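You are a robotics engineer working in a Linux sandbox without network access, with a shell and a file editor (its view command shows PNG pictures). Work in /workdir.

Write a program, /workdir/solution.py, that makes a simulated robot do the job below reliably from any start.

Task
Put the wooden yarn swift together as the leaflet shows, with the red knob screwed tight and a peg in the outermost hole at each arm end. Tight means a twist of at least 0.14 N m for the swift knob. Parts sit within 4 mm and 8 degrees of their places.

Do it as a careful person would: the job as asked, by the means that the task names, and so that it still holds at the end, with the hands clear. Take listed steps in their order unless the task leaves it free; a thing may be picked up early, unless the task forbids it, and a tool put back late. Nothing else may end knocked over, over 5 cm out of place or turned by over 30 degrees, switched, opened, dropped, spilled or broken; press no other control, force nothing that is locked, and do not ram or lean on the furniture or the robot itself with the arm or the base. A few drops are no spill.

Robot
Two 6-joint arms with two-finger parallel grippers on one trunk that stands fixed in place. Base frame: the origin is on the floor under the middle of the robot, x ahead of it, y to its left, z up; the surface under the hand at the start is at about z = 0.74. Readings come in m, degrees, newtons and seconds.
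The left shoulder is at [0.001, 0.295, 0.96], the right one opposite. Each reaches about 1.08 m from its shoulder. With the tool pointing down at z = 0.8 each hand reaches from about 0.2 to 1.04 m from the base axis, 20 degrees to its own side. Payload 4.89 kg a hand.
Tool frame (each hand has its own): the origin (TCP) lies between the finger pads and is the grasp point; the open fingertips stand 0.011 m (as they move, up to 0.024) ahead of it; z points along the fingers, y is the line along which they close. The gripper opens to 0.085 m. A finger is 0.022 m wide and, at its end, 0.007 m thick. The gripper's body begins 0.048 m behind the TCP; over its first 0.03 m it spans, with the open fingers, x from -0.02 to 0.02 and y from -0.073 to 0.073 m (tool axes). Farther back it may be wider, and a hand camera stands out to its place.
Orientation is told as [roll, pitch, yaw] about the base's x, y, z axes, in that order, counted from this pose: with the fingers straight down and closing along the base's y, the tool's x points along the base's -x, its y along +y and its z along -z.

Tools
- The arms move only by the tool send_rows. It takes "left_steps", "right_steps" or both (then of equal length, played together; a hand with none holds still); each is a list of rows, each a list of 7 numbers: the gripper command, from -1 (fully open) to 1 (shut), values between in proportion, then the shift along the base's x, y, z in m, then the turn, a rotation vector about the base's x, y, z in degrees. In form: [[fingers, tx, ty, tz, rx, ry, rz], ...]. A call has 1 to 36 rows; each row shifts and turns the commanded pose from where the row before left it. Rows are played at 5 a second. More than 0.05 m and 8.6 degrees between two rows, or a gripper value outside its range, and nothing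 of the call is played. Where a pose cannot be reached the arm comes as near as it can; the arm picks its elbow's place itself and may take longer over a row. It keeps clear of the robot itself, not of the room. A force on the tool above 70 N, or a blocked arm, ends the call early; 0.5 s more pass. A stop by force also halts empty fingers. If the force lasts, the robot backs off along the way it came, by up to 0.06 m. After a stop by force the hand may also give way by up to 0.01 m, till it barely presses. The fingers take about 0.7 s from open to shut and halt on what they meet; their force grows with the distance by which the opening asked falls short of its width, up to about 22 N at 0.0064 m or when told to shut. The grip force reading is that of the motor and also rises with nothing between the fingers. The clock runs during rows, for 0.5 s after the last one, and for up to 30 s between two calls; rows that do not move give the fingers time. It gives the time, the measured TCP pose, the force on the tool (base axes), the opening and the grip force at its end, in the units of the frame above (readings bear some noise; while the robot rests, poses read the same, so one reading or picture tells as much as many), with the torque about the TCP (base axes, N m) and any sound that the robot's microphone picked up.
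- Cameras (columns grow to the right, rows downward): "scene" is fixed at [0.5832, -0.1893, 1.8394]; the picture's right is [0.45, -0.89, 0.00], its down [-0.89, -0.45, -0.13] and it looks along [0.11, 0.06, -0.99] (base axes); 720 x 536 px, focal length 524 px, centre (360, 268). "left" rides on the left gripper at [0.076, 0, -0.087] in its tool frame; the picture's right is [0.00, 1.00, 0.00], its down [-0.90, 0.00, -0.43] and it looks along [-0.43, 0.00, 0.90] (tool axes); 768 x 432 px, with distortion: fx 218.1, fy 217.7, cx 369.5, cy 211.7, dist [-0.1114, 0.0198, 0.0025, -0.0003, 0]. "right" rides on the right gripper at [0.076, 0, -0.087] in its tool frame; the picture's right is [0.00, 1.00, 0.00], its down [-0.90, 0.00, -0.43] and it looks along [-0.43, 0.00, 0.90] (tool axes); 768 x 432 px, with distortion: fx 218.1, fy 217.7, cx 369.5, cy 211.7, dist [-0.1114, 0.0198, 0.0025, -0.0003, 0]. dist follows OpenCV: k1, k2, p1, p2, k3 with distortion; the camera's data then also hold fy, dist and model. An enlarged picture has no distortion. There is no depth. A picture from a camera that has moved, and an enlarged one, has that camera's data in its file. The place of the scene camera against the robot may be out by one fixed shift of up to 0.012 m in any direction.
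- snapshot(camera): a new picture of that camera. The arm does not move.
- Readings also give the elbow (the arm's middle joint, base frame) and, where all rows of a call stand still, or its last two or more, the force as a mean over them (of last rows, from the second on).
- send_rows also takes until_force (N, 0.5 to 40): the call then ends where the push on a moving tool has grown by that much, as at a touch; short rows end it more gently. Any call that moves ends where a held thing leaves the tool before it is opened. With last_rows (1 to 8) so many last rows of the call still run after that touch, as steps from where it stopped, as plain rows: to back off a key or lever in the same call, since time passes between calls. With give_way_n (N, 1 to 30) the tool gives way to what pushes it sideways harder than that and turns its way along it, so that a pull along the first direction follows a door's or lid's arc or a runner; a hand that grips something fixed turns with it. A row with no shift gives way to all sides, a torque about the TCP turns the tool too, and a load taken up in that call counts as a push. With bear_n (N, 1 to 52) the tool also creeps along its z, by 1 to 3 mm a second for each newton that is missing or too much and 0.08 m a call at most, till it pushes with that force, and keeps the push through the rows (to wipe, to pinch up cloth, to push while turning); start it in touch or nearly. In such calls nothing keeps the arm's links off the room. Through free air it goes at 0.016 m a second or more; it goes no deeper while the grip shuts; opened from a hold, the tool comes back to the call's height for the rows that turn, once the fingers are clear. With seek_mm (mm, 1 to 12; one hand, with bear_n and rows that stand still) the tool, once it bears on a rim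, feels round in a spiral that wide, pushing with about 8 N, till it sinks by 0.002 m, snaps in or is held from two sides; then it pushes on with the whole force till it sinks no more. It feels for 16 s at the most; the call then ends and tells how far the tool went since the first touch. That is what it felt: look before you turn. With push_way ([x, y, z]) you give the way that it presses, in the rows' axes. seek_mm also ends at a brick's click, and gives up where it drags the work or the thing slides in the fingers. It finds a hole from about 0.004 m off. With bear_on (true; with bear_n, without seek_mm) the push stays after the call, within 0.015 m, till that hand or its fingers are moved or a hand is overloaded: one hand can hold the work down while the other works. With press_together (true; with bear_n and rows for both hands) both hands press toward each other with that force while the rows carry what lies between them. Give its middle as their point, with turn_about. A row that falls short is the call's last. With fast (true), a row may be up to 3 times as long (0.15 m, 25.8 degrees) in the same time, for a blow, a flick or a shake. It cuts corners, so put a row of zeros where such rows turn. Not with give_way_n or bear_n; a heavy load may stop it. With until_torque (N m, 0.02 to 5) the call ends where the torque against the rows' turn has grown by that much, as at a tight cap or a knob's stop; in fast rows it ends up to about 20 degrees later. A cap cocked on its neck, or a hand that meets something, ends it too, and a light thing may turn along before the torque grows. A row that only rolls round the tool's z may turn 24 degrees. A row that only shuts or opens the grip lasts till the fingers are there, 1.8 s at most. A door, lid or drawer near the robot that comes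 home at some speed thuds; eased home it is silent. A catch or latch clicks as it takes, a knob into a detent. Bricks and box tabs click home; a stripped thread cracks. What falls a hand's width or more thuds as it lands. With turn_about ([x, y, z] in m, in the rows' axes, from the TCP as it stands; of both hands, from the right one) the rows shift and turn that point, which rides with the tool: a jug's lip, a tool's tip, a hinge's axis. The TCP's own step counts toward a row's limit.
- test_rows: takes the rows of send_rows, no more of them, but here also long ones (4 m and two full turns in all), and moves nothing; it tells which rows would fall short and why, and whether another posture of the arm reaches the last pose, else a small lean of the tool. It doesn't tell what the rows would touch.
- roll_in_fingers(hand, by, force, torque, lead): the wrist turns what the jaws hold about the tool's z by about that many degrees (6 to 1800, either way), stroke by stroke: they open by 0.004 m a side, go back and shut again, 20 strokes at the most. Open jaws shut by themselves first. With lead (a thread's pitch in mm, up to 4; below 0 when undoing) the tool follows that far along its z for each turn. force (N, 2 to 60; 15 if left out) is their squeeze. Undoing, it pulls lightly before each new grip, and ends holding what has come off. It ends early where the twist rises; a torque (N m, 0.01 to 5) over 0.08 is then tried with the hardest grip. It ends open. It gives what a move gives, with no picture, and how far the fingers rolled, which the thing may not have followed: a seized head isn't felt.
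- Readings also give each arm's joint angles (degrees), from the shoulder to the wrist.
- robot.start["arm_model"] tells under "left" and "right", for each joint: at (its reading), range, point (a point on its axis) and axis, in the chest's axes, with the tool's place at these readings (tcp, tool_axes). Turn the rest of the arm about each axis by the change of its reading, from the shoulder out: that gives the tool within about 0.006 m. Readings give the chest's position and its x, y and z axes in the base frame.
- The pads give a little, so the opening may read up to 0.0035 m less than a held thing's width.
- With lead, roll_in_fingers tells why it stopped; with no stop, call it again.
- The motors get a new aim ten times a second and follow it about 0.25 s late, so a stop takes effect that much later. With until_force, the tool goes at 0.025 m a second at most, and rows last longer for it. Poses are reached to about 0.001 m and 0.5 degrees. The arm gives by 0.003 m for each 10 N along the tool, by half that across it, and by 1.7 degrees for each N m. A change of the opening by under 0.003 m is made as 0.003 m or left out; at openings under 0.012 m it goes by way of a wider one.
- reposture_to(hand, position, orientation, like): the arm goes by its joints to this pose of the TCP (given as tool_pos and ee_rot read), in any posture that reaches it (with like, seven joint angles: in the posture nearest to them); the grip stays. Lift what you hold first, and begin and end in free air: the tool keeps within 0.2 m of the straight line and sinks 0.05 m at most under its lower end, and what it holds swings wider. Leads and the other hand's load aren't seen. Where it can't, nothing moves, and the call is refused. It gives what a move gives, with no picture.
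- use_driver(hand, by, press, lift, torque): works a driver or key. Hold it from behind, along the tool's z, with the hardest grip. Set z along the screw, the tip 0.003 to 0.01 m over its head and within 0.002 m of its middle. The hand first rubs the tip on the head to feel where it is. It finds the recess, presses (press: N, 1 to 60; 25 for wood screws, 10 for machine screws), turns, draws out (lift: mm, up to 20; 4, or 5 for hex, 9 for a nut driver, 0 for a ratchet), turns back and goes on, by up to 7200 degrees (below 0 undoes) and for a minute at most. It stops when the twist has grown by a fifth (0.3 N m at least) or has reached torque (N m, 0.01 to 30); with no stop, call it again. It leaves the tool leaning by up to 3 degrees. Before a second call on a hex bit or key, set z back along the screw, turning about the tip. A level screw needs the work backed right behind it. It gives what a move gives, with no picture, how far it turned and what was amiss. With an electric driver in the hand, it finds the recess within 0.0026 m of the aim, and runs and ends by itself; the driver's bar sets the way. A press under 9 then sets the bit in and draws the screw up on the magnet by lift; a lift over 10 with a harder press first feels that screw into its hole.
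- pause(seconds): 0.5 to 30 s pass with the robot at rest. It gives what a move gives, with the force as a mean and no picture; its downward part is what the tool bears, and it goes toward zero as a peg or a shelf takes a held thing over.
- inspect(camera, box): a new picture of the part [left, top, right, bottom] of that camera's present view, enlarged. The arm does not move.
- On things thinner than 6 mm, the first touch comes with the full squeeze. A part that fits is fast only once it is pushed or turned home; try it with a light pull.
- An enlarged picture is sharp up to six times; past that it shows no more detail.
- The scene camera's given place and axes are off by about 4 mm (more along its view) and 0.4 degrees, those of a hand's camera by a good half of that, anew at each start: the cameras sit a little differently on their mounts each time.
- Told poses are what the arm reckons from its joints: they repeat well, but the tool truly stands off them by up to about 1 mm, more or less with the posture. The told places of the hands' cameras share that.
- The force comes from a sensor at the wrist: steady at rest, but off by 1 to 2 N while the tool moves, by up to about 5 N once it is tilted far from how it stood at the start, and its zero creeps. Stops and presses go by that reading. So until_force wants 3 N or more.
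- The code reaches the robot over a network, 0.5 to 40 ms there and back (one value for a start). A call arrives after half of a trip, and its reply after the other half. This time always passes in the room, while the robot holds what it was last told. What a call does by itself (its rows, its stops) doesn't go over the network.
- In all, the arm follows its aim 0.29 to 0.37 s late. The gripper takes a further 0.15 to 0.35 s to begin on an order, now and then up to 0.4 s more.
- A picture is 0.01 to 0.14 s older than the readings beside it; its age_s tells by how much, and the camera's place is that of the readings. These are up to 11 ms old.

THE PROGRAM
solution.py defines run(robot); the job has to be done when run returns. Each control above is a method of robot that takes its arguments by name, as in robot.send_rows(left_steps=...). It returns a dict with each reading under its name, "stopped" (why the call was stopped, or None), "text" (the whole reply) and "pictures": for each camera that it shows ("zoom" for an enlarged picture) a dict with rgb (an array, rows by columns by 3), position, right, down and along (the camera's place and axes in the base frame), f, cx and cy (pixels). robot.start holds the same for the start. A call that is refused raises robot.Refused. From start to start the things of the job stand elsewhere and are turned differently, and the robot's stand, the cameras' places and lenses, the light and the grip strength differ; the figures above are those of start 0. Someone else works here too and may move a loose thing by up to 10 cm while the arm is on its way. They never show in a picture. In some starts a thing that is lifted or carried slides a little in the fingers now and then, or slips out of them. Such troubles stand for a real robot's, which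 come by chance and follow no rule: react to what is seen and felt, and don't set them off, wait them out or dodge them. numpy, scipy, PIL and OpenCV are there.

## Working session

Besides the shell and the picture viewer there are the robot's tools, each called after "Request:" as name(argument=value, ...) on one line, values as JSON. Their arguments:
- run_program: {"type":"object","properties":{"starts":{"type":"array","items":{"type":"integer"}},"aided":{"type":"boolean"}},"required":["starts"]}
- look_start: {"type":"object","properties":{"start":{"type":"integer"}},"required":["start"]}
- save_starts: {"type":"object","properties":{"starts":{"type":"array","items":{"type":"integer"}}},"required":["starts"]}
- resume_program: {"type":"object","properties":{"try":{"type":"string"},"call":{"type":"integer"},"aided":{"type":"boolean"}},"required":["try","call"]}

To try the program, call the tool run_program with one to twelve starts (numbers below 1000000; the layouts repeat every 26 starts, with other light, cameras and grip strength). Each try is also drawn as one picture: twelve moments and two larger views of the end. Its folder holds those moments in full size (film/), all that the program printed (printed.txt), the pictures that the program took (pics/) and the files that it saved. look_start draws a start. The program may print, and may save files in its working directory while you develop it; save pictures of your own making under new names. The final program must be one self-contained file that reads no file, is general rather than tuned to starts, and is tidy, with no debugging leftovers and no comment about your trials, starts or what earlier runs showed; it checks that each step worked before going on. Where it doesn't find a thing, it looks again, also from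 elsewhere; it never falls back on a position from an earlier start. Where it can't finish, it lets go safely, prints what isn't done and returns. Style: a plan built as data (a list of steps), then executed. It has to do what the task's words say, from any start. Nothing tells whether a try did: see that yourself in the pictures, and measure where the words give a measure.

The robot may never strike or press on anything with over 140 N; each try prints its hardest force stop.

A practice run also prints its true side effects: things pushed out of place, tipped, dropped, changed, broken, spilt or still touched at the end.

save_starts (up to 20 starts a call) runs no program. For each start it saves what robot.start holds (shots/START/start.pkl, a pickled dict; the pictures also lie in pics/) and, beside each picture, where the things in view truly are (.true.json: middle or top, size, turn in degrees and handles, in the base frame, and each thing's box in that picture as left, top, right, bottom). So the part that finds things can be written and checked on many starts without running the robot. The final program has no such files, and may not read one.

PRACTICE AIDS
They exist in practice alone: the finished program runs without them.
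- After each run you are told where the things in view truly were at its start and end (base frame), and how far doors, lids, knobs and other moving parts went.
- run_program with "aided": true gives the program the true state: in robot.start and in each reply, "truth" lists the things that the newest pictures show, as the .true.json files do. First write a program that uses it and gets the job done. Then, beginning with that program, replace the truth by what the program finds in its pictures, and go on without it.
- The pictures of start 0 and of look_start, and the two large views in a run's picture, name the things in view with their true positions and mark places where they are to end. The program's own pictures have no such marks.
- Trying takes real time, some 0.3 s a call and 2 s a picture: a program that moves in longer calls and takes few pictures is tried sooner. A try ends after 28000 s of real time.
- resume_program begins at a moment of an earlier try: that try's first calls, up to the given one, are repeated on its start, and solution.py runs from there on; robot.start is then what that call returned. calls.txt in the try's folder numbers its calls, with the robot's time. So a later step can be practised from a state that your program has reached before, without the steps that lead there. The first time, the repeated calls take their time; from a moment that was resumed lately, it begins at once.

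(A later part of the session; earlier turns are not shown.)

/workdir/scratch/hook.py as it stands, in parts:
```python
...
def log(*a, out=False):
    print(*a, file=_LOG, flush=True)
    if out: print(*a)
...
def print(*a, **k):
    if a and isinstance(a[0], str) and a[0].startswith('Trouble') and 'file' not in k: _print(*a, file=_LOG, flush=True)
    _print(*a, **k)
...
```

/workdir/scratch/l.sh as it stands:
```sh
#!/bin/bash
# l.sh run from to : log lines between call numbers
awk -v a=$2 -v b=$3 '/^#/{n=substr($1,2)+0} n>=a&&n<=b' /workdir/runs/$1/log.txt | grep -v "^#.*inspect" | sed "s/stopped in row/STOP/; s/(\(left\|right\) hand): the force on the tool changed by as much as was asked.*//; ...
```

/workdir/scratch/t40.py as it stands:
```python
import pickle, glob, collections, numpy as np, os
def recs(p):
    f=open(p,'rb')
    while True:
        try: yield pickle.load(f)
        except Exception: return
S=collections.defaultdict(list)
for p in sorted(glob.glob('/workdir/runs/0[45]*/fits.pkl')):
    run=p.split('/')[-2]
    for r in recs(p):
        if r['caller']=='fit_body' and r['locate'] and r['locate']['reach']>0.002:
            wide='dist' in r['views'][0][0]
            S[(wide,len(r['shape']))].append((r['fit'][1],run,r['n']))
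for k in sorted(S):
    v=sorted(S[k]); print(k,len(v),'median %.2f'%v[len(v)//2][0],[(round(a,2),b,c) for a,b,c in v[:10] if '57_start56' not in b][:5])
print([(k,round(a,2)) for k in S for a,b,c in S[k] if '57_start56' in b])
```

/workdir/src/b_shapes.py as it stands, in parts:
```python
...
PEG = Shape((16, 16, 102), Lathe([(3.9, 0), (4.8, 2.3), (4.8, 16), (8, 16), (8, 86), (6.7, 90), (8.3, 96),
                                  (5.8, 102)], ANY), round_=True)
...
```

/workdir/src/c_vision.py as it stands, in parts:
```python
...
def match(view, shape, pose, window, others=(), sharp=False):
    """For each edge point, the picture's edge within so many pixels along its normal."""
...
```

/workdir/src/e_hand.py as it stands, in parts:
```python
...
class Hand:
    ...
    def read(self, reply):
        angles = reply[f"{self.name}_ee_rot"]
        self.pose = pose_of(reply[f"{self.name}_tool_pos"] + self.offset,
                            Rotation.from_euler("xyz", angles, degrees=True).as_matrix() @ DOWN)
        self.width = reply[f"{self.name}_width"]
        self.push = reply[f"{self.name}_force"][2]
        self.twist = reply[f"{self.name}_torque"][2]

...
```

```bash
cd /workdir && cat > scratch/t41.py <<'E'
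import re, glob
# peg hold measurements: fit scores, resulting hold, following twist
for p in sorted(glob.glob('/workdir/runs/05[3-7]*/log.txt')):
    L=open(p).read().split('\n'); fits=[]; last=None
    for l in L:
        m=re.match(r'\s+fit(\d+) PEG #(\d+) .*score ([\d.]+)',l)
        if m: fits.append((int(m[2]),float(m[3]),int(m[1]))); continue
        if l.startswith('   HOLD') and fits:
            n=fits[-1][0]; fs=[f[1] for f in fits if f[0]==n]
            last=(fits[-1][2],fs,l.strip()[5:]); fits=[]; continue
        if l.startswith('#') and 'inspect' not in l: fits=[]
        if 'TWIST' in l and last:
            z=float(re.findall(r'-?[\d.]+',last[2])[2])
            if 'False' in l or len(last[1])>2 or z>77: print(p.split('/')[-2],last,l.strip())
            last=None
E
python scratch/t41.py | cut -c1-200
```

```text
057_start57 (258, [0.78, 0.73, 0.85], '[-1.3 -0.4 77.6] [-0.2  0.9 -0. ]') TWIST True left -16.3
057_start61 (176, [0.69, 0.71, 0.8], '[-1.5 -0.2 79.1] [-0.4  1.5  0. ]') TWIST False left -3.1
057_start61 (185, [0.77, 0.73, 0.66, 0.55, 0.63, 0.58, 0.49, 0.79], '[-1.5 -0.2 79.1] [-0.4  1.5  0. ]') TWIST False left -3.1
057_start61 (189, [0.74, 0.83, 0.83], '[-1.4 -0.2 79.1] [-0.4  1.5 -0. ]') TWIST False left -3.3
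057_start61 (215, [0.49, 0.48, 0.59, 0.57, 0.74, 0.7, 0.9], '[  0.2  -0.4 101.3] [-0.1  0.4  0. ]') TWIST False left 3.5
057_start61 (220, [0.88, 0.91], '[  0.   -0.4 101.3] [-0.1  0.4  0. ]') TWIST True left -13.7
057_start62 (179, [0.72, 0.92, 0.78], '[ 0.7 -0.3 73.4] [-0.  0. -0.]') TWIST True left -13.9
```

```bash
cd /workdir && sed -i 's/for a,b,c in v\[:10\] if/for a,b,c in v[:30] if/' scratch/t40.py && python scratch/t40.py | head -1; cat scratch/m.py; for x in "056_start51 84" "056_start41 86" "056_start40 137" "056_start47 127" "056_start41 147" "056_start49 175"; do set -- $x; grep -A1 "fit$2 " runs/$1/log.txt | cut -c1-200; done; python - <<'E'
import cv2,numpy as np,glob
ims=[]
for r,n in [("056_start51",84),("056_start41",86),("056_start40",137),("056_start47",127),("056_start41",147),("056_start49",175)]:
    im=cv2.imread(glob.glob(f'/workdir/runs/{r}/f{n:03d}_*.jpg')[0]); s=min(640/im.shape[1],480/im.shape[0]); im=cv2.resize(im,None,fx=s,fy=s,interpolation=cv2.INTER_AREA)
    W=np.zeros((480,640,3),np.uint8); W[:im.shape[0],:im.shape[1]]=im; ims.append(W)
cv2.imwrite('/workdir/scratch/a.png',np.vstack([np.hstack(ims[:3]),np.hstack(ims[3:])]))
E
```

```text
(False, 1) 104 median 0.77 [(0.57, '042_start27', 97), (0.58, '042_start25', 78), (0.59, '042_start29', 191), (0.6, '042_start13', 138), (0.62, '056_start42', 77)]
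import sys,glob,cv2,numpy as np
# m.py run cols size fitnumbers...
run,cols,size=sys.argv[1],int(sys.argv[2]),int(sys.argv[3]); ims=[]
for a in sys.argv[4:]:
    f=(glob.glob(f'/workdir/runs/{run}/f{int(a):03d}_*.jpg') if a.isdigit() else glob.glob(f'/workdir/runs/{run}/{a}'))[0]
    im=cv2.imread(f); k=size/max(im.shape[:2]); im=cv2.resize(im,None,fx=k,fy=k,interpolation=cv2.INTER_AREA)
    cv2.putText(im,f.split('/')[-1][:-4],(4,16),0,0.55,(255,255,0),1,cv2.LINE_AA); ims.append(im)
h=max(i.shape[0] for i in ims); w=max(i.shape[1] for i in ims)
W=np.zeros((h*((len(ims)+cols-1)//cols),w*cols,3),np.uint8)
for k,i in enumerate(ims): W[k//cols*h:k//cols*h+i.shape[0],k%cols*w:k%cols*w+i.shape[1]]=i
cv2.imwrite('/workdir/scratch/a.png',W)
   fit84 GROUP #109 [757.  -75.5 740. ] yaw 105.3 sl 0.0 d[-0.7  0.4  0. ] score 0.39 hole:0.00 lip:0.29 pin:0.57 side:0.71
   fit85 PIN #109 [757.1 -75.7 740. ] yaw 105.3 sl 0.0 d[ 0.1 -0.2  0. ] score 0.67 pin:0.67
   fit86 GROUP #109 [785.7 -73.1 739.9] yaw -74.9 sl 0.0 d[ 0.1  0.3 -0.1] score 0.45 hole:0.06 lip:0.38 pin:0.62 side:0.75
   fit87 PIN #109 [785.5 -72.9 740. ] yaw -74.9 sl 0.0 d[-0.2  0.1 -0. ] score 0.66 pin:0.66
   fit137 GROUP #200 [707.9  92.7 739.9] yaw 44.5 sl 0.0 d[-0.3  0.  -0.1] score 0.41 body:0.09 hole:0.20 lip:0.81 notch:0.35 pin:0.51 side:0.52
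   fit138 GROUP #200 [708.   92.8 740.2] yaw 44.7 sl 0.0 d[-0.1 -0.1  0.2] score 0.64 hole:0.31 lip:0.95 notch:0.40 side:0.91
   fit127 GROUP #195 [787.4 -27.2 740.3] yaw -45.0 sl 0.0 d[ 0.1 -0.3  0.3] score 0.42 body:0.08 hole:0.30 lip:0.50 notch:0.33 pin:0.86 side:0.45
   fit128 GROUP #195 [788.2 -26.8 740.2] yaw -45.3 sl 0.0 d[0.1 0.  0.2] score 0.50 hole:0.24 lip:0.73 notch:0.13 side:0.92
   fit147 GROUP #220 [785.1 -72.6 740. ] yaw -74.8 sl 0.0 d[-0.1 -0.1  0. ] score 0.40 body:0.52 hole:0.33 lip:0.15 pin:0.25 side:0.73
   fit148 GROUP #220 [785.  -72.6 740. ] yaw -74.8 sl 0.0 d[-0.1 -0.   0. ] score 0.52 lip:0.10 side:0.95
   fit175 GROUP #252 [ 745.3 -131.6  740. ] yaw 74.2 sl 0.0 d[ 0.3  0.  -0. ] score 0.43 body:0.43 hole:0.34 lip:0.58 pin:0.20 side:0.59
   fit176 GROUP #252 [ 745.2 -131.4  740. ] yaw 74.2 sl 0.0 d[0.1 0.1 0. ] score 0.66 lip:0.46 side:0.87
```

View /workdir/scratch/a.png

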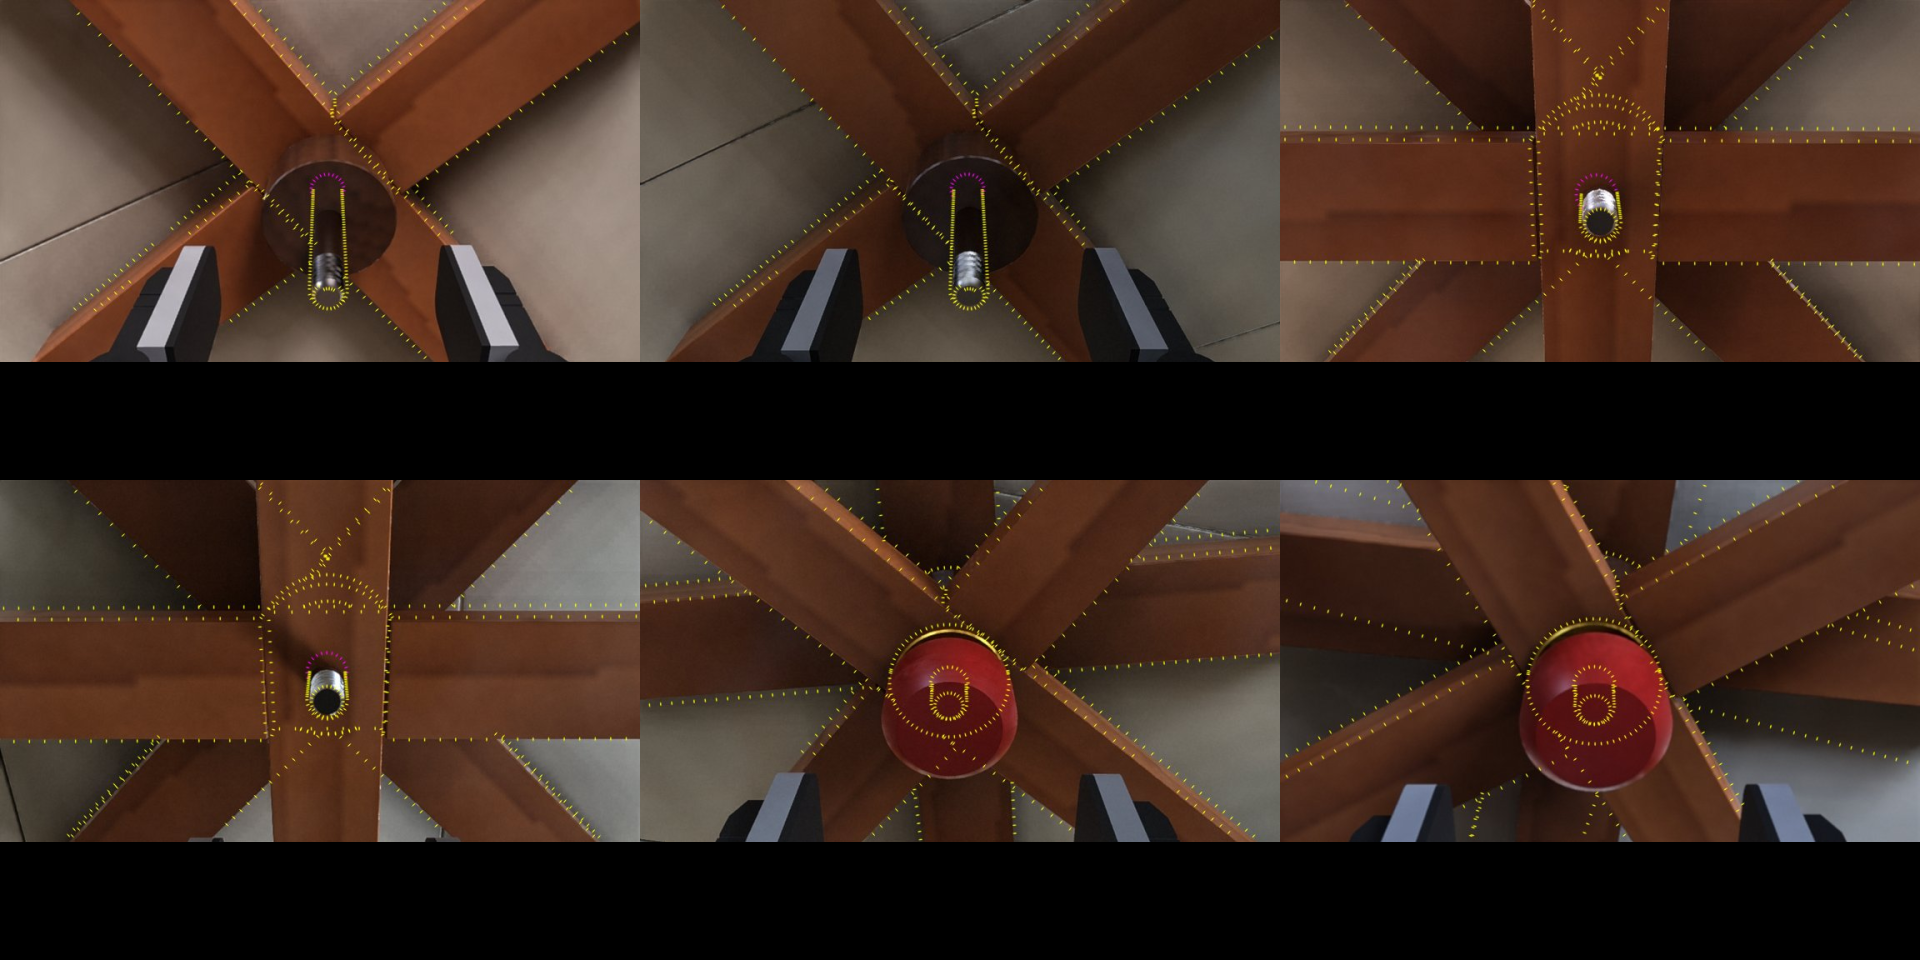

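```bash
cd /workdir && cat src/c_vision.py
```

```text
# ---------------------------------------------------------------- pictures

class View:
    """One picture, with the camera's true pose and the things that may block its sight."""

    def __init__(self, picture, mount=np.eye(4), blockers=()):
        axes = np.stack([picture["right"], picture["down"], picture["along"]], 1)
        self.told = pose_of(picture["position"], Rotation.from_matrix(axes).as_matrix())
        self.pose, self.blockers = self.told @ mount, list(blockers)
        self.focal = np.array([picture["f"], picture.get("fy", picture["f"])])
        self.centre = np.array([picture["cx"], picture["cy"]])
        self.distortion = picture.get("dist")
        self.rgb = np.asarray(picture["rgb"], np.float32)
        self.size = np.array(self.rgb.shape[1::-1])
        self.smoothed = {}

    @property
    def eye(self):
        return self.pose[:3, 3]

    def project(self, points, camera=None):
        seen = apply(inverse(self.pose if camera is None else camera), points)
        depth = np.maximum(seen[..., 2], 1e-3)
        x, y = seen[..., 0] / depth, seen[..., 1] / depth
        if self.distortion is not None:
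            k1, k2, p1, p2, k3 = self.distortion
            r2 = x * x + y * y
            gain = 1 + r2 * (k1 + r2 * (k2 + r2 * k3))
            x, y = (x * gain + 2 * p1 * x * y + p2 * (r2 + 2 * x * x),
                    y * gain + p1 * (r2 + 2 * y * y) + 2 * p2 * x * y)
        return np.stack([x, y], -1) * self.focal + self.centre

    def pixel_size(self, point):
        return max(apply(inverse(self.pose), point)[2], 0.03) / self.focal[0]

    def shows(self, points, others=()):
        pixels = self.project(points)
        shown = np.all((pixels > 3) & (pixels < self.size - 4), -1)
        for shape, pose in [*self.blockers, *others]:
            shown &= ~shape.hides(pose, points, self.eye)
        return shown

    def sample(self, pixels, blur):
        """The colours at the pixels, smoothed over about so many pixels."""
        blur = round(2 * max(blur, 0.5)) / 2
        if blur not in self.smoothed:
            self.smoothed[blur] = cv2.GaussianBlur(self.rgb, (0, 0), blur)
        flat = pixels.reshape(-1, 2).astype(np.float32)
        padded = np.pad(flat, ((0, 1024 - len(flat) % 1024), (0, 0))).reshape(-1, 1024, 2)
        colours = cv2.remap(self.smoothed[blur], padded, None, cv2.INTER_LINEAR, borderMode=cv2.BORDER_REPLICATE)
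        return colours.reshape(-1, 3)[:len(flat)].reshape(*pixels.shape[:-1], 3)

    def edges(self, shape, pose, others=()):
        """The edges of a thing that this picture shows, with their pixels and outward normals."""
        edges = shape.outline(pose, self.eye)
        edges = choose(edges, self.shows(apply(pose, edges.points), others))
        behind = apply(pose, edges.points + edges.outward * MM)
        behind += unit(behind - self.eye) * 0.25
        for other, place in others:
            backed = other.hides(place, behind, self.eye) & (edges.kinds != HOLE)
            edges = edges._replace(kinds=np.where(backed, ANY, edges.kinds))
        pixels = self.project(apply(pose, edges.points))
        ahead, outside = (self.project(apply(pose, edges.points + way * 0.1 * MM)) - pixels
                          for way in (edges.tangents, edges.outward))
        normals = unit(ahead[:, ::-1] * [1, -1])
        return edges, pixels, normals * np.where(np.sum(normals * outside, 1) < 0, -1, 1)[:, None]


def hues(rgb):
    """Log brightness, log red/green and log green/blue; light and shade hardly change the last two."""
    logs = np.log(rgb + 8)
    return np.stack([logs.mean(-1), logs[..., 0] - logs[..., 1], logs[..., 1] - logs[..., 2]], -1)


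def against_table(colours, seen):
    """Hues relative to those of the table top, which is the brightest common thing among the hues seen."""
    return colours - np.median(seen[seen[:, 0] > np.median(seen[:, 0]) - 0.2], 0)


def likeness(shape, colours):
    """How much some hues, relative to the table top, look like the stuff that a thing is made of."""
    light, red, yellow = np.moveaxis(colours, -1, 0)
    if shape is KNOB:
        return ramp(red, 0.6, 0.9) * ramp(red - yellow, 0.4, 0.7)
    if shape is SPACER:
        return ramp(light, -0.6, -1.0) * ramp(red, 0.05, 0.18) * ramp(red, 0.7, 0.5) * ramp(yellow, 0.45, 0.3)
    if shape is WASHER:
        return ramp(yellow, 0.55, 0.85) * ramp(yellow - red, 0.2, 0.45)
    if shape is PEG:
        return ramp(light, -0.55, -0.3) * ramp(yellow, 0.12, 0.25) * ramp(red, 0.5, 0.35)
    if shape is RACK:
        return ramp(yellow, 0.25, 0.4) * ramp(yellow - red, -0.05, 0.1)
    return ramp(red, 0.3, 0.45) * ramp(red, 1.1, 0.9) * ramp(yellow - red, 0.1, 0.0) * ramp(light, -2.0, -1.7)


def contrast(inner, outer, kinds):
    """How well the colours on the two sides of edges suit their kinds, from 0 to 1."""
    step = hues(outer) - hues(inner)
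    strength = np.where(kinds == ANY, np.linalg.norm(step * [1, 2, 2], axis=-1) * 0.8,
                        np.maximum(np.sum(step * CHANGE[kinds], -1), 0))
    return strength / (strength + 0.3)


def group_weights(edges):
    """Weights that keep long edges from outvoting small features."""
    _, index, counts = np.unique(edges.groups, return_inverse=True, return_counts=True)
    weights = counts[index] ** -0.5
    return weights / weights.sum()


def outlines(views, shape, pose, count, others=()):
    """For each picture that shows a thing: the picture, some of the edges, their normals and the size of a pixel."""
    found = []
    for view in views:
        edges, _, normals = view.edges(shape, pose, others)
        if len(normals) >= 12:
            pick = np.linspace(0, len(normals) - 1, min(len(normals), count)).astype(int)
            found.append((view, choose(edges, pick), normals[pick], view.pixel_size(pose[:3, 3])))
    return found


def either_side(view, points, normals, width):
    """The colours so many pixels inside and outside of edge points."""
    pixels = view.project(points)
    return [view.sample(pixels + side * width * normals, 0.6 * width) for side in (-1, 1)]


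def search(views, shape, pose, reach, turn_reach=0.0, others=()):
    """The best match among poses shifted in the thing's own x and y and turned about its z."""
    sights = outlines(views, shape, pose, 240, others)
    if not sights:
        return pose
    reach = np.broadcast_to(reach, 2)
    step = max(min(pixel for *_, pixel in sights), np.sqrt(reach.prod()) / 12)
    radius = max(np.linalg.norm(edges.points[:, :2], axis=1).max() for _, edges, *_ in sights)
    turns = np.linspace(-turn_reach, turn_reach, 2 * int(np.ceil(np.radians(turn_reach) * radius / step / 1.5)) + 1)
    xs, ys = (np.linspace(-r, r, 2 * int(np.ceil(r / step)) + 1) for r in reach)
    shifts = np.array([(x, y, 0) for x in xs for y in ys])
    scores = np.zeros((len(turns), len(shifts)))
    for (view, edges, normals, pixel), (row, yaw) in itertools.product(sights, enumerate(turns)):
        points = apply(pose, edges.points @ turn(UP * yaw).T + shifts[:, None])
        inner, outer = either_side(view, points, normals, max(1.2, step / pixel))
        scores[row] += contrast(inner, outer, edges.kinds) @ group_weights(edges)
    row, column = np.unravel_index(scores.argmax(), scores.shape)
    return pose @ level(*shifts[column], turns[row])


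Matches = namedtuple("Matches", "edges normals pixels offsets strengths")


def match(view, shape, pose, window, others=(), sharp=False):
    """For each edge point, the picture's edge within so many pixels along its normal."""
    edges, pixels, normals = view.edges(shape, pose, others)
    offsets = np.linspace(-window, window, 21)
    width = max(1.2, window / 4)
    tangents = normals[:, None, ::-1] * [1, -1]
    line = pixels[:, None] + offsets[:, None] * normals[:, None]
    inner, outer = (np.mean([view.sample(line + side * width * normals[:, None] + t * tangents, 0.6 * width)
                             for t in (-1.5, 0, 1.5)], 0) for side in (-1, 1))
    kinds = edges.kinds[:, None]
    suited = contrast(inner, outer, kinds * 0 + ANY if sharp else kinds)
    response = suited / (1 - suited)
    if sharp:
        step = outer - inner
        response = np.where(kinds == HOLE, step @ (1.07, -0.93, 0.07), np.linalg.norm(step, axis=-1))
    best = np.argmax(response * np.exp(-0.3 * (offsets / window) ** 2), 1)
    rows, inside = np.arange(len(best)), np.clip(best, 1, len(offsets) - 2)
    before, peak, after = (response[rows, inside + k] for k in (-1, 0, 1))
    vertex = np.clip(0.5 * (before - after) / np.minimum(before - 2 * peak + after, -1e-6), -1, 1)
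    found = offsets[inside] + vertex * (offsets[1] - offsets[0])
    return Matches(edges, normals, pixels + found[:, None] * normals, found, suited[rows, best] * (best == inside))


def misfit(view, matches, pose, camera=None):
    """The distances in pixels between a thing's edges and their matches."""
    return np.sum((view.project(apply(pose, matches.edges.points), camera) - matches.pixels) * matches.normals, 1)


def solve(gaps, values, all_matches, window):
    """Robust Gauss-Newton: shrink gaps(values), with a unit prior that draws the values to zero."""
    trust = np.concatenate([40 * m.strengths ** 2 * group_weights(m.edges) for m in all_matches])
    for softness in np.geomspace(window, window / 3, 5):
        now = gaps(values)
        slopes = np.stack([(gaps(values + step) - now) / 1e-3 for step in np.eye(len(values)) * 1e-3], 1)
        weighted = slopes.T * trust / (1 + (now / softness) ** 2) ** 2
        values = values - np.linalg.solve(weighted @ slopes + np.eye(len(values)), weighted @ now + values)
    return values


def windows(view, pose, play):
    """Ever narrower search windows in pixels, from the play of a first guess down."""
    widest = max(4.0, play / view.pixel_size(pose[:3, 3]))
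    return list(zip(np.geomspace(widest, 3.0, 4), [False] * 4)) + [(3.0, True), (2.5, True)]


Fit = namedtuple("Fit", "pose score marks")


def marks_of(views, shape, pose, others=()):
    """The share of edge points that the pictures confirm, in all and for each group of edges."""
    hits, groups = [], []
    for view in views:
        slack = max(1.2, 0.35 * MM / view.pixel_size(pose[:3, 3]))
        both = [match(view, shape, pose, 2.5 * slack, others, sharp) for sharp in (False, True)]
        hits.append(np.max([(np.abs(m.offsets) < slack) * ramp(m.strengths, 0.1, 0.28) for m in both], 0))
        groups.append(both[0].edges.groups)
    hits, groups = np.concatenate(hits), np.concatenate(groups)
    marks = {str(name): hits[groups == name].mean() for name in set(groups) if np.sum(groups == name) >= 8}
    return Fit(pose, float(np.mean(list(marks.values()))) if marks else 0.0, marks)


def refine(views, shape, guess, spread, play=2 * MM, others=(), prior=None):
    """Fit a pose to the pictures. It may leave the prior by about the spread (shifts in mm, turns)."""
    prior = guess if prior is None else prior
    scale = np.array(spread, float) * [MM, MM, MM, 1, 1, 1]
    free = scale > 0
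    offset = inverse(prior) @ guess
    start = np.concatenate([offset[:3, 3], turn_between(np.eye(3), offset[:3, :3])])
    values = start[free] / scale[free]

    def placed(numbers):
        step = np.zeros(6)
        step[free] = numbers * scale[free]
        return nudge(prior, step)

    for stage in zip(*(windows(view, guess, play) for view in views)):
        found = [(view, match(view, shape, placed(values), window, others, sharp))
                 for view, (window, sharp) in zip(views, stage)]
        found = [(view, matches) for view, matches in found if len(matches.pixels) >= 8]
        if not found:
            return Fit(guess, 0.0, {})
        values = solve(lambda v: np.concatenate([misfit(view, matches, placed(v)) for view, matches in found]),
                       values, [matches for _, matches in found], max(window for window, _ in stage))
    return marks_of(views, shape, placed(values), others)


def locate(views, shape, guess, reach, turn_reach=0.0, height=0.5, others=()):
    """Find a thing that stands level near a guess; its height may be off by so many millimetres."""
    rough = search(views, shape, guess, reach, turn_reach, others)
    return refine(views, shape, rough, (6, 6, height, 0, 0, turn_reach), max(2 * MM, np.max(reach) / 6), others)


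def calibrate(views, shape, guess, others):
    """The error of a camera's mount, and the pose of a level bar that its pictures show."""
    scale = np.array([3 * MM] * 3 + [0.3] * 3 + [10 * MM, 10 * MM, 3 * MM, 2.0])

    def poses(numbers):
        step = numbers * scale
        return nudge(np.eye(4), step[:6]), guess @ level(*step[6:])

    def gaps(numbers):
        mount, pose = poses(numbers)
        return np.concatenate([misfit(view, matches, pose, view.told @ mount) for view, matches in zip(views, found)])

    alone = [max((locate([view], shape, raised(guess, lift), 10 * MM, 2, 3, others) for lift in (0, 5 * MM, -5 * MM)),
                 key=lambda fit: fit.score) for view in views]
    found = [match(view, shape, fit.pose, 3.0, others, True) for view, fit in zip(views, alone)]
    found = [matches._replace(strengths=matches.strengths * fit.score ** 2) for matches, fit in zip(found, alone)]
    values = np.zeros(10)
    for window in (60, 20, 6):
        values = solve(gaps, values, found, window)
    for window in (4.0, 3.0, 2.5):
        mount, pose = poses(values)
        for view in views:
            view.pose = view.told @ mount
        found = [match(view, shape, pose, window, others, True) for view in views]
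        values = solve(gaps, values, found, window)
    return poses(values)[0], [marks_of([view], shape, pose, others) for view in views]
```

```bash
cd /workdir && sed -i "s#runs/0\[45\]\*#runs/057*#" scratch/t40.py && python scratch/t40.py | head -8 | cut -c1-170; scratch/l.sh 057_start56 50 85 170
```

```text
(False, 1) 34 median 0.82 [(0.76, '057_start59', 81), (0.77, '057_start47', 76), (0.77, '057_start60', 94), (0.78, '057_start59', 79), (0.81, '057_start54', 78)]
(False, 2) 22 median 0.78 [(0.57, '057_start47', 84), (0.71, '057_start52', 96), (0.71, '057_start58', 107), (0.71, '057_start60', 102), (0.73, '057_start61', 96)]
(False, 3) 22 median 0.76 [(0.51, '057_start61', 104), (0.53, '057_start47', 96), (0.64, '057_start54', 96), (0.65, '057_start60', 112), (0.68, '057_start47', 94)]
(False, 4) 23 median 0.74 [(0.65, '057_start61', 114), (0.67, '057_start54', 106), (0.68, '057_start59', 124), (0.69, '057_start59', 126), (0.69, '057_start57', 178)]
(False, 5) 22 median 0.70 [(0.52, '057_start57', 185), (0.55, '057_start53', 118), (0.56, '057_start59', 138), (0.57, '057_start47', 118), (0.57, '057_start62', 112)]
(False, 6) 23 median 0.74 [(0.51, '057_start60', 149), (0.6, '057_start58', 155), (0.68, '057_start62', 130), (0.69, '057_start55', 125), (0.7, '057_start60', 145)]
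(False, 7) 11 median 0.72 [(0.67, '057_start53', 146), (0.68, '057_start52', 154), (0.69, '057_start60', 159), (0.7, '057_start58', 165), (0.7, '057_start62', 140)]
(False, 8) 11 median 0.68 [(0.63, '057_start61', 158), (0.64, '057_start58', 170), (0.64, '057_start55', 144), (0.66, '057_start53', 151), (0.67, '057_start52', 159)]
 fit62 CROSS_FOOT #50 [895. 101.5 739.4] yaw -103.3 sl 0.0 d[0.8 0.6 -0.6] score 0.86 hole:0.73 notch:0.96 side:0.89
== 3 make room (call 50, t 109.5, real 134)
== 4 set out the foot with the pin (call 50, t 109.5, real 134)
 GRIP 0.0s ('right', 'pin foot', 'cost', 0.0, (0.1), 'open', 50, '[893.2 -237.1 766. ] yaw 149.1 sl 0.0')
#51 t114.3 l 18r d[-392.5 416.7 220. ] -> [500.1 519.6 1050.8] [-0.1, 0.0, 0.0] w84.7 F[-0.1, -0.3, -0.1] T[0.06, -0.02, -0.02] e110.0
#52 t119.6 r 19r d[393.2 442.9 -239. ] -> [891.9 -236.5 812. ] [0.2, -0.3, -31.1] w66.2 F[-0.5, -0.1, 0.0] T[0.02, -0.06, -0.02] e48.3
 fit63 PIN_FOOT #53 [861.5 -220.2 739.6] yaw 149.1 sl 0.0 d[0.1 0.2 -0.4] score 0.98 lip:0.96 notch:0.97 pin:0.99 side:1.00
#54 t121.7 r 6r d[-0.4 -1.6 -10.4] -> [891.5 -238.6 801.9] [0.2, -0.3, -31.1] w50.3 F[0.0, 0.0, 0.9] T[0.01, -0.01, -0.01] e48.9
#55 t124.5 r 11r d[0. 0. -35.3] uf5 -> [891.6 -238.6 766.4] [0.2, -0.3, -31.1] w50.3 F[-0.4, 0.1, 0.5] T[-0.01, -0.05, 0.0] e50.0
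#56 t126.7 r 1r d[0. 0. 0.] -> [891.7 -238.5 766.5] [0.2, -0.4, -31.1] w35.9 F[-0.2, -0.7, 0.6] T[0.0, -0.11, 0.01] e50.0
#57 t128.1 r 4r d[0. 0. 15.] -> [891.7 -238.5 781.3] [0.2, -0.4, -31.1] w35.9 F[-0.2, -0.3, -2.9] T[0.02, -0.09, -0.03] e49.8
#58 t131.1 r 11r d[-89. 130.3 29.9] -> [802.8 -108.2 811.6] [0.0, -0.3, -59.9] w35.9 F[0.1, -0.8, -2.0] T[0.08, -0.04, 0.0] e62.1
 fit64 PIN_FOOT #59 [784.4 -77. 784.9] yaw -59.8 sl 0.2 d[-0.5 0.6 -0.2] score 0.97 lip:0.96 notch:1.00 pin:1.00 side:0.92
 fit65 PIN_FOOT #59 [784.4 -77. 785. ] yaw -59.8 sl 0.3 d[-0. 0. 0.2] score 0.97 lip:0.96 notch:1.00 pin:1.00 side:0.92
 HOLD [35.8 -0.2 25.9] [0.1 0.3 -0. ]
#60 t132.5 r 3r d[0.4 -0.6 -9.8] -> [803.6 -108.7 801.6] [0.0, -0.3, -59.9] w35.9 F[-0.5, -0.3, -1.6] T[0.02, -0.1, 0.0] e62.3
#61 t135.3 r 10r d[0. 0. -27.] uf4.0 -> [803.5 -108.7 777.7] [0.0, -0.1, -59.9] w35.9 F[-1.0, -0.2, -0.1] T[0.13, -0.06, 0.03] STOP 10 
#62 t136.6 r 2r d[0. 0. -3.] uf4.0 -> [803.6 -108.6 777.3] [0.1, 0.1, -59.8] w35.9 F[0.0, -0.1, 0.4] T[0.04, -0.02, 0.0] STOP 2 
 LOWER left 10.6 of 45
#63 t137.9 r 1r d[0. 0. 0.] -> [803.5 -108.5 777.4] [0.3, -0.4, -59.8] w49.2 F[0.0, 0.0, 0.2] T[0.01, -0.02, -0.02] e63.2
#64 t139.9 r 7r d[0. 0. 45.] -> [802.6 -108.8 822.5] [0.3, -0.4, -59.8] w49.2 F[-0.3, -0.1, -0.4] T[0.02, -0.05, -0.02] e62.0
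 fit66 PIN_FOOT #65 [786.1 -83. 740.2] yaw -58.3 sl 0.0 d[-0.5 -0.7 0.2] score 0.51 lip:0.62 notch:0.61 pin:0.41 side:0.38
== 5 lay the cross foot over it (call 65, t 139.9, real 158)
 GRIP 0.2s ('left', 'cross foot', 'cost', 0.0, (0.8), 'open', 50, '[903. 135.5 765.4] yaw -103.3 sl 0.0')
#66 t145.0 r 20r d[-303.6 -571.4 228.3] -> [498.8 -679.8 1051.2] [-0.2, -0.6, -0.3] w49.2 F[-0.4, 0.0, -0.4] T[0.02, -0.06, -0.02] e102.6
#67 t149.8 l 18r d[403. -384.5 -239.6] -> [903.6 135.1 811.2] [-0.3, 0.1, 76.7] w65.9 F[-0.4, -0.1, -0.2] T[0.0, -0.05, 0.0] e32.4
 fit67 CROSS_FOOT #68 [894.6 101.5 740.5] yaw -103.3 sl 0.0 d[-0.3 0. 1.1] score 1.00 hole:1.00 side:1.00
#69 t151.9 l 6r d[-0.9 0.4 -10. ] -> [902.7 136.2 801.7] [-0.3, 0.1, 76.7] w50.0 F[-0.3, 0.1, 0.1] T[-0.03, -0.05, 0.0] e33.5
#70 t153.8 l 6r d[-0. -0.7 -0.5] -> [902.7 135.6 800.8] [-0.3, 0.1, 76.7] w50.0 F[0.0, -0.1, 0.3] T[0.01, 0.0, 0.0] e33.5
#71 t156.4 l 10r d[0. 0. -34.6] uf5 -> [903.3 135.3 765.7] [-0.3, 0.1, 76.7] w50.0 F[0.0, 0.4, 0.1] T[-0.05, -0.01, 0.0] e34.6
#72 t158.3 l 1r d[0. 0. 0.] -> [903.2 135.3 765.6] [-0.3, 0.1, 76.7] w35.9 F[-0.4, 0.1, 0.2] T[0.01, -0.06, 0.01] e34.7
#73 t159.8 l 4r d[0. 0. 15.] -> [903.2 135.3 780.7] [-0.2, 0.0, 76.7] w35.9 F[-0.4, 0.3, -1.5] T[-0.01, -0.06, 0.0] e34.1
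#74 t169.7 l 36r d[-152.1 -177.7 84. ] -> [750.3 -41.8 864.8] [0.0, -0.3, -124.5] w35.9 F[-0.3, 0.4, -1.6] T[-0.11, -0.01, 0.0] e52.0
#75 t171.8 l 7r d[-17.9 -20.9 -1.7] -> [731.7 -62.4 863.1] [-0.2, -0.2, -148.3] w35.9 F[0.1, -0.2, -1.6] T[0.0, 0.05, 0.0] e52.9
 fit68 CROSS_FOOT #76 [761.6 -43.8 838.1] yaw -148.3 sl 0.1 d[0.3 0.5 1.2] score 0.96 hole:0.96 side:0.95
 fit69 CROSS_FOOT #76 [762.1 -43.7 836.8] yaw -147.9 sl 2.0 d[0.5 0.1 -1.3] score 0.75 hole:0.79 side:0.70
 HOLD [36. -0.1 25.4] [-0.1 2.4 -0.3]
 fit70 GROUP #77 [785.6 -85. 740.3] yaw -58.3 sl 0.0 d[0.2 -0.7 0.1] score 0.47 lip:0.73 notch:0.49 pin:0.46 side:0.21
 fit71 PIN #77 [785.4 -84.3 740. ] yaw -58.3 sl 0.0 d[-0.2 0.7 -0. ] score 0.54 pin:0.54
#78 t174.5 l 7r d[23. -39.6 1.5] -> [754.5 -101.7 864.8] [-0.3, -2.4, -148.3] w35.9 F[-0.6, 0.1, -1.7] T[-0.05, -0.03, 0.01] e35.6
#79 t176.4 l 6r d[1.3 -1.1 -21.8] -> [757.5 -102.8 847.6] [-0.1, -1.7, -148.1] w35.9 F[-1.6, 1.4, 7.1] T[0.12, -0.26, 0.06] e36.6
#80 t178.4 l 6r d[-1.8 0.2 -4.6] -> [754.9 -102.9 838.6] [-0.3, -3.0, -148.8] w35.9 F[-0.3, 0.2, -1.4] T[-0.05, -0.01, -0.01] e36.8
#81 t180.3 l 6r d[0.8 0.3 4.4] -> [754.9 -102.7 843.5] [0.0, -2.4, -148.8] w35.9 F[-0.4, -0.3, -0.1] T[0.05, -0.05, 0.0] e37.5
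#82 t182.1 l 6r d[0.4 0.1 -0.3] -> [755.5 -102.1 843.4] [0.0, -2.3, -148.8] w35.9 F[-0.9, 0.7, 1.7] T[0.0, -0.14, 0.02] e37.6
#83 t183.4 l 8r d[0. 0. -9.4] uf4.0 -> [755.4 -102.3 843.2] [0.1, -2.0, -148.7] w35.9 F[-0.1, -0.2, 0.2] T[0.02, -0.03, 0.0] STOP 4 
 LOWER left 75.5 of 71
#84 t184.9 l 4r d[0. 0. 9.8] -> [755.1 -102.4 853. ] [0.1, -2.1, -148.7] w35.9 F[-0.8, -0.1, -2.1] T[-0.02, -0.07, 0.0] e37.2
#85 t186.8 l 6r d[-23. 37.4 12. ] -> [731.7 -65.1 864.6] [-0.3, -2.8, -148.7] w35.9 F[-0.3, -0.4, -1.6] T[0.02, 0.01, -0.01] e50.5
```

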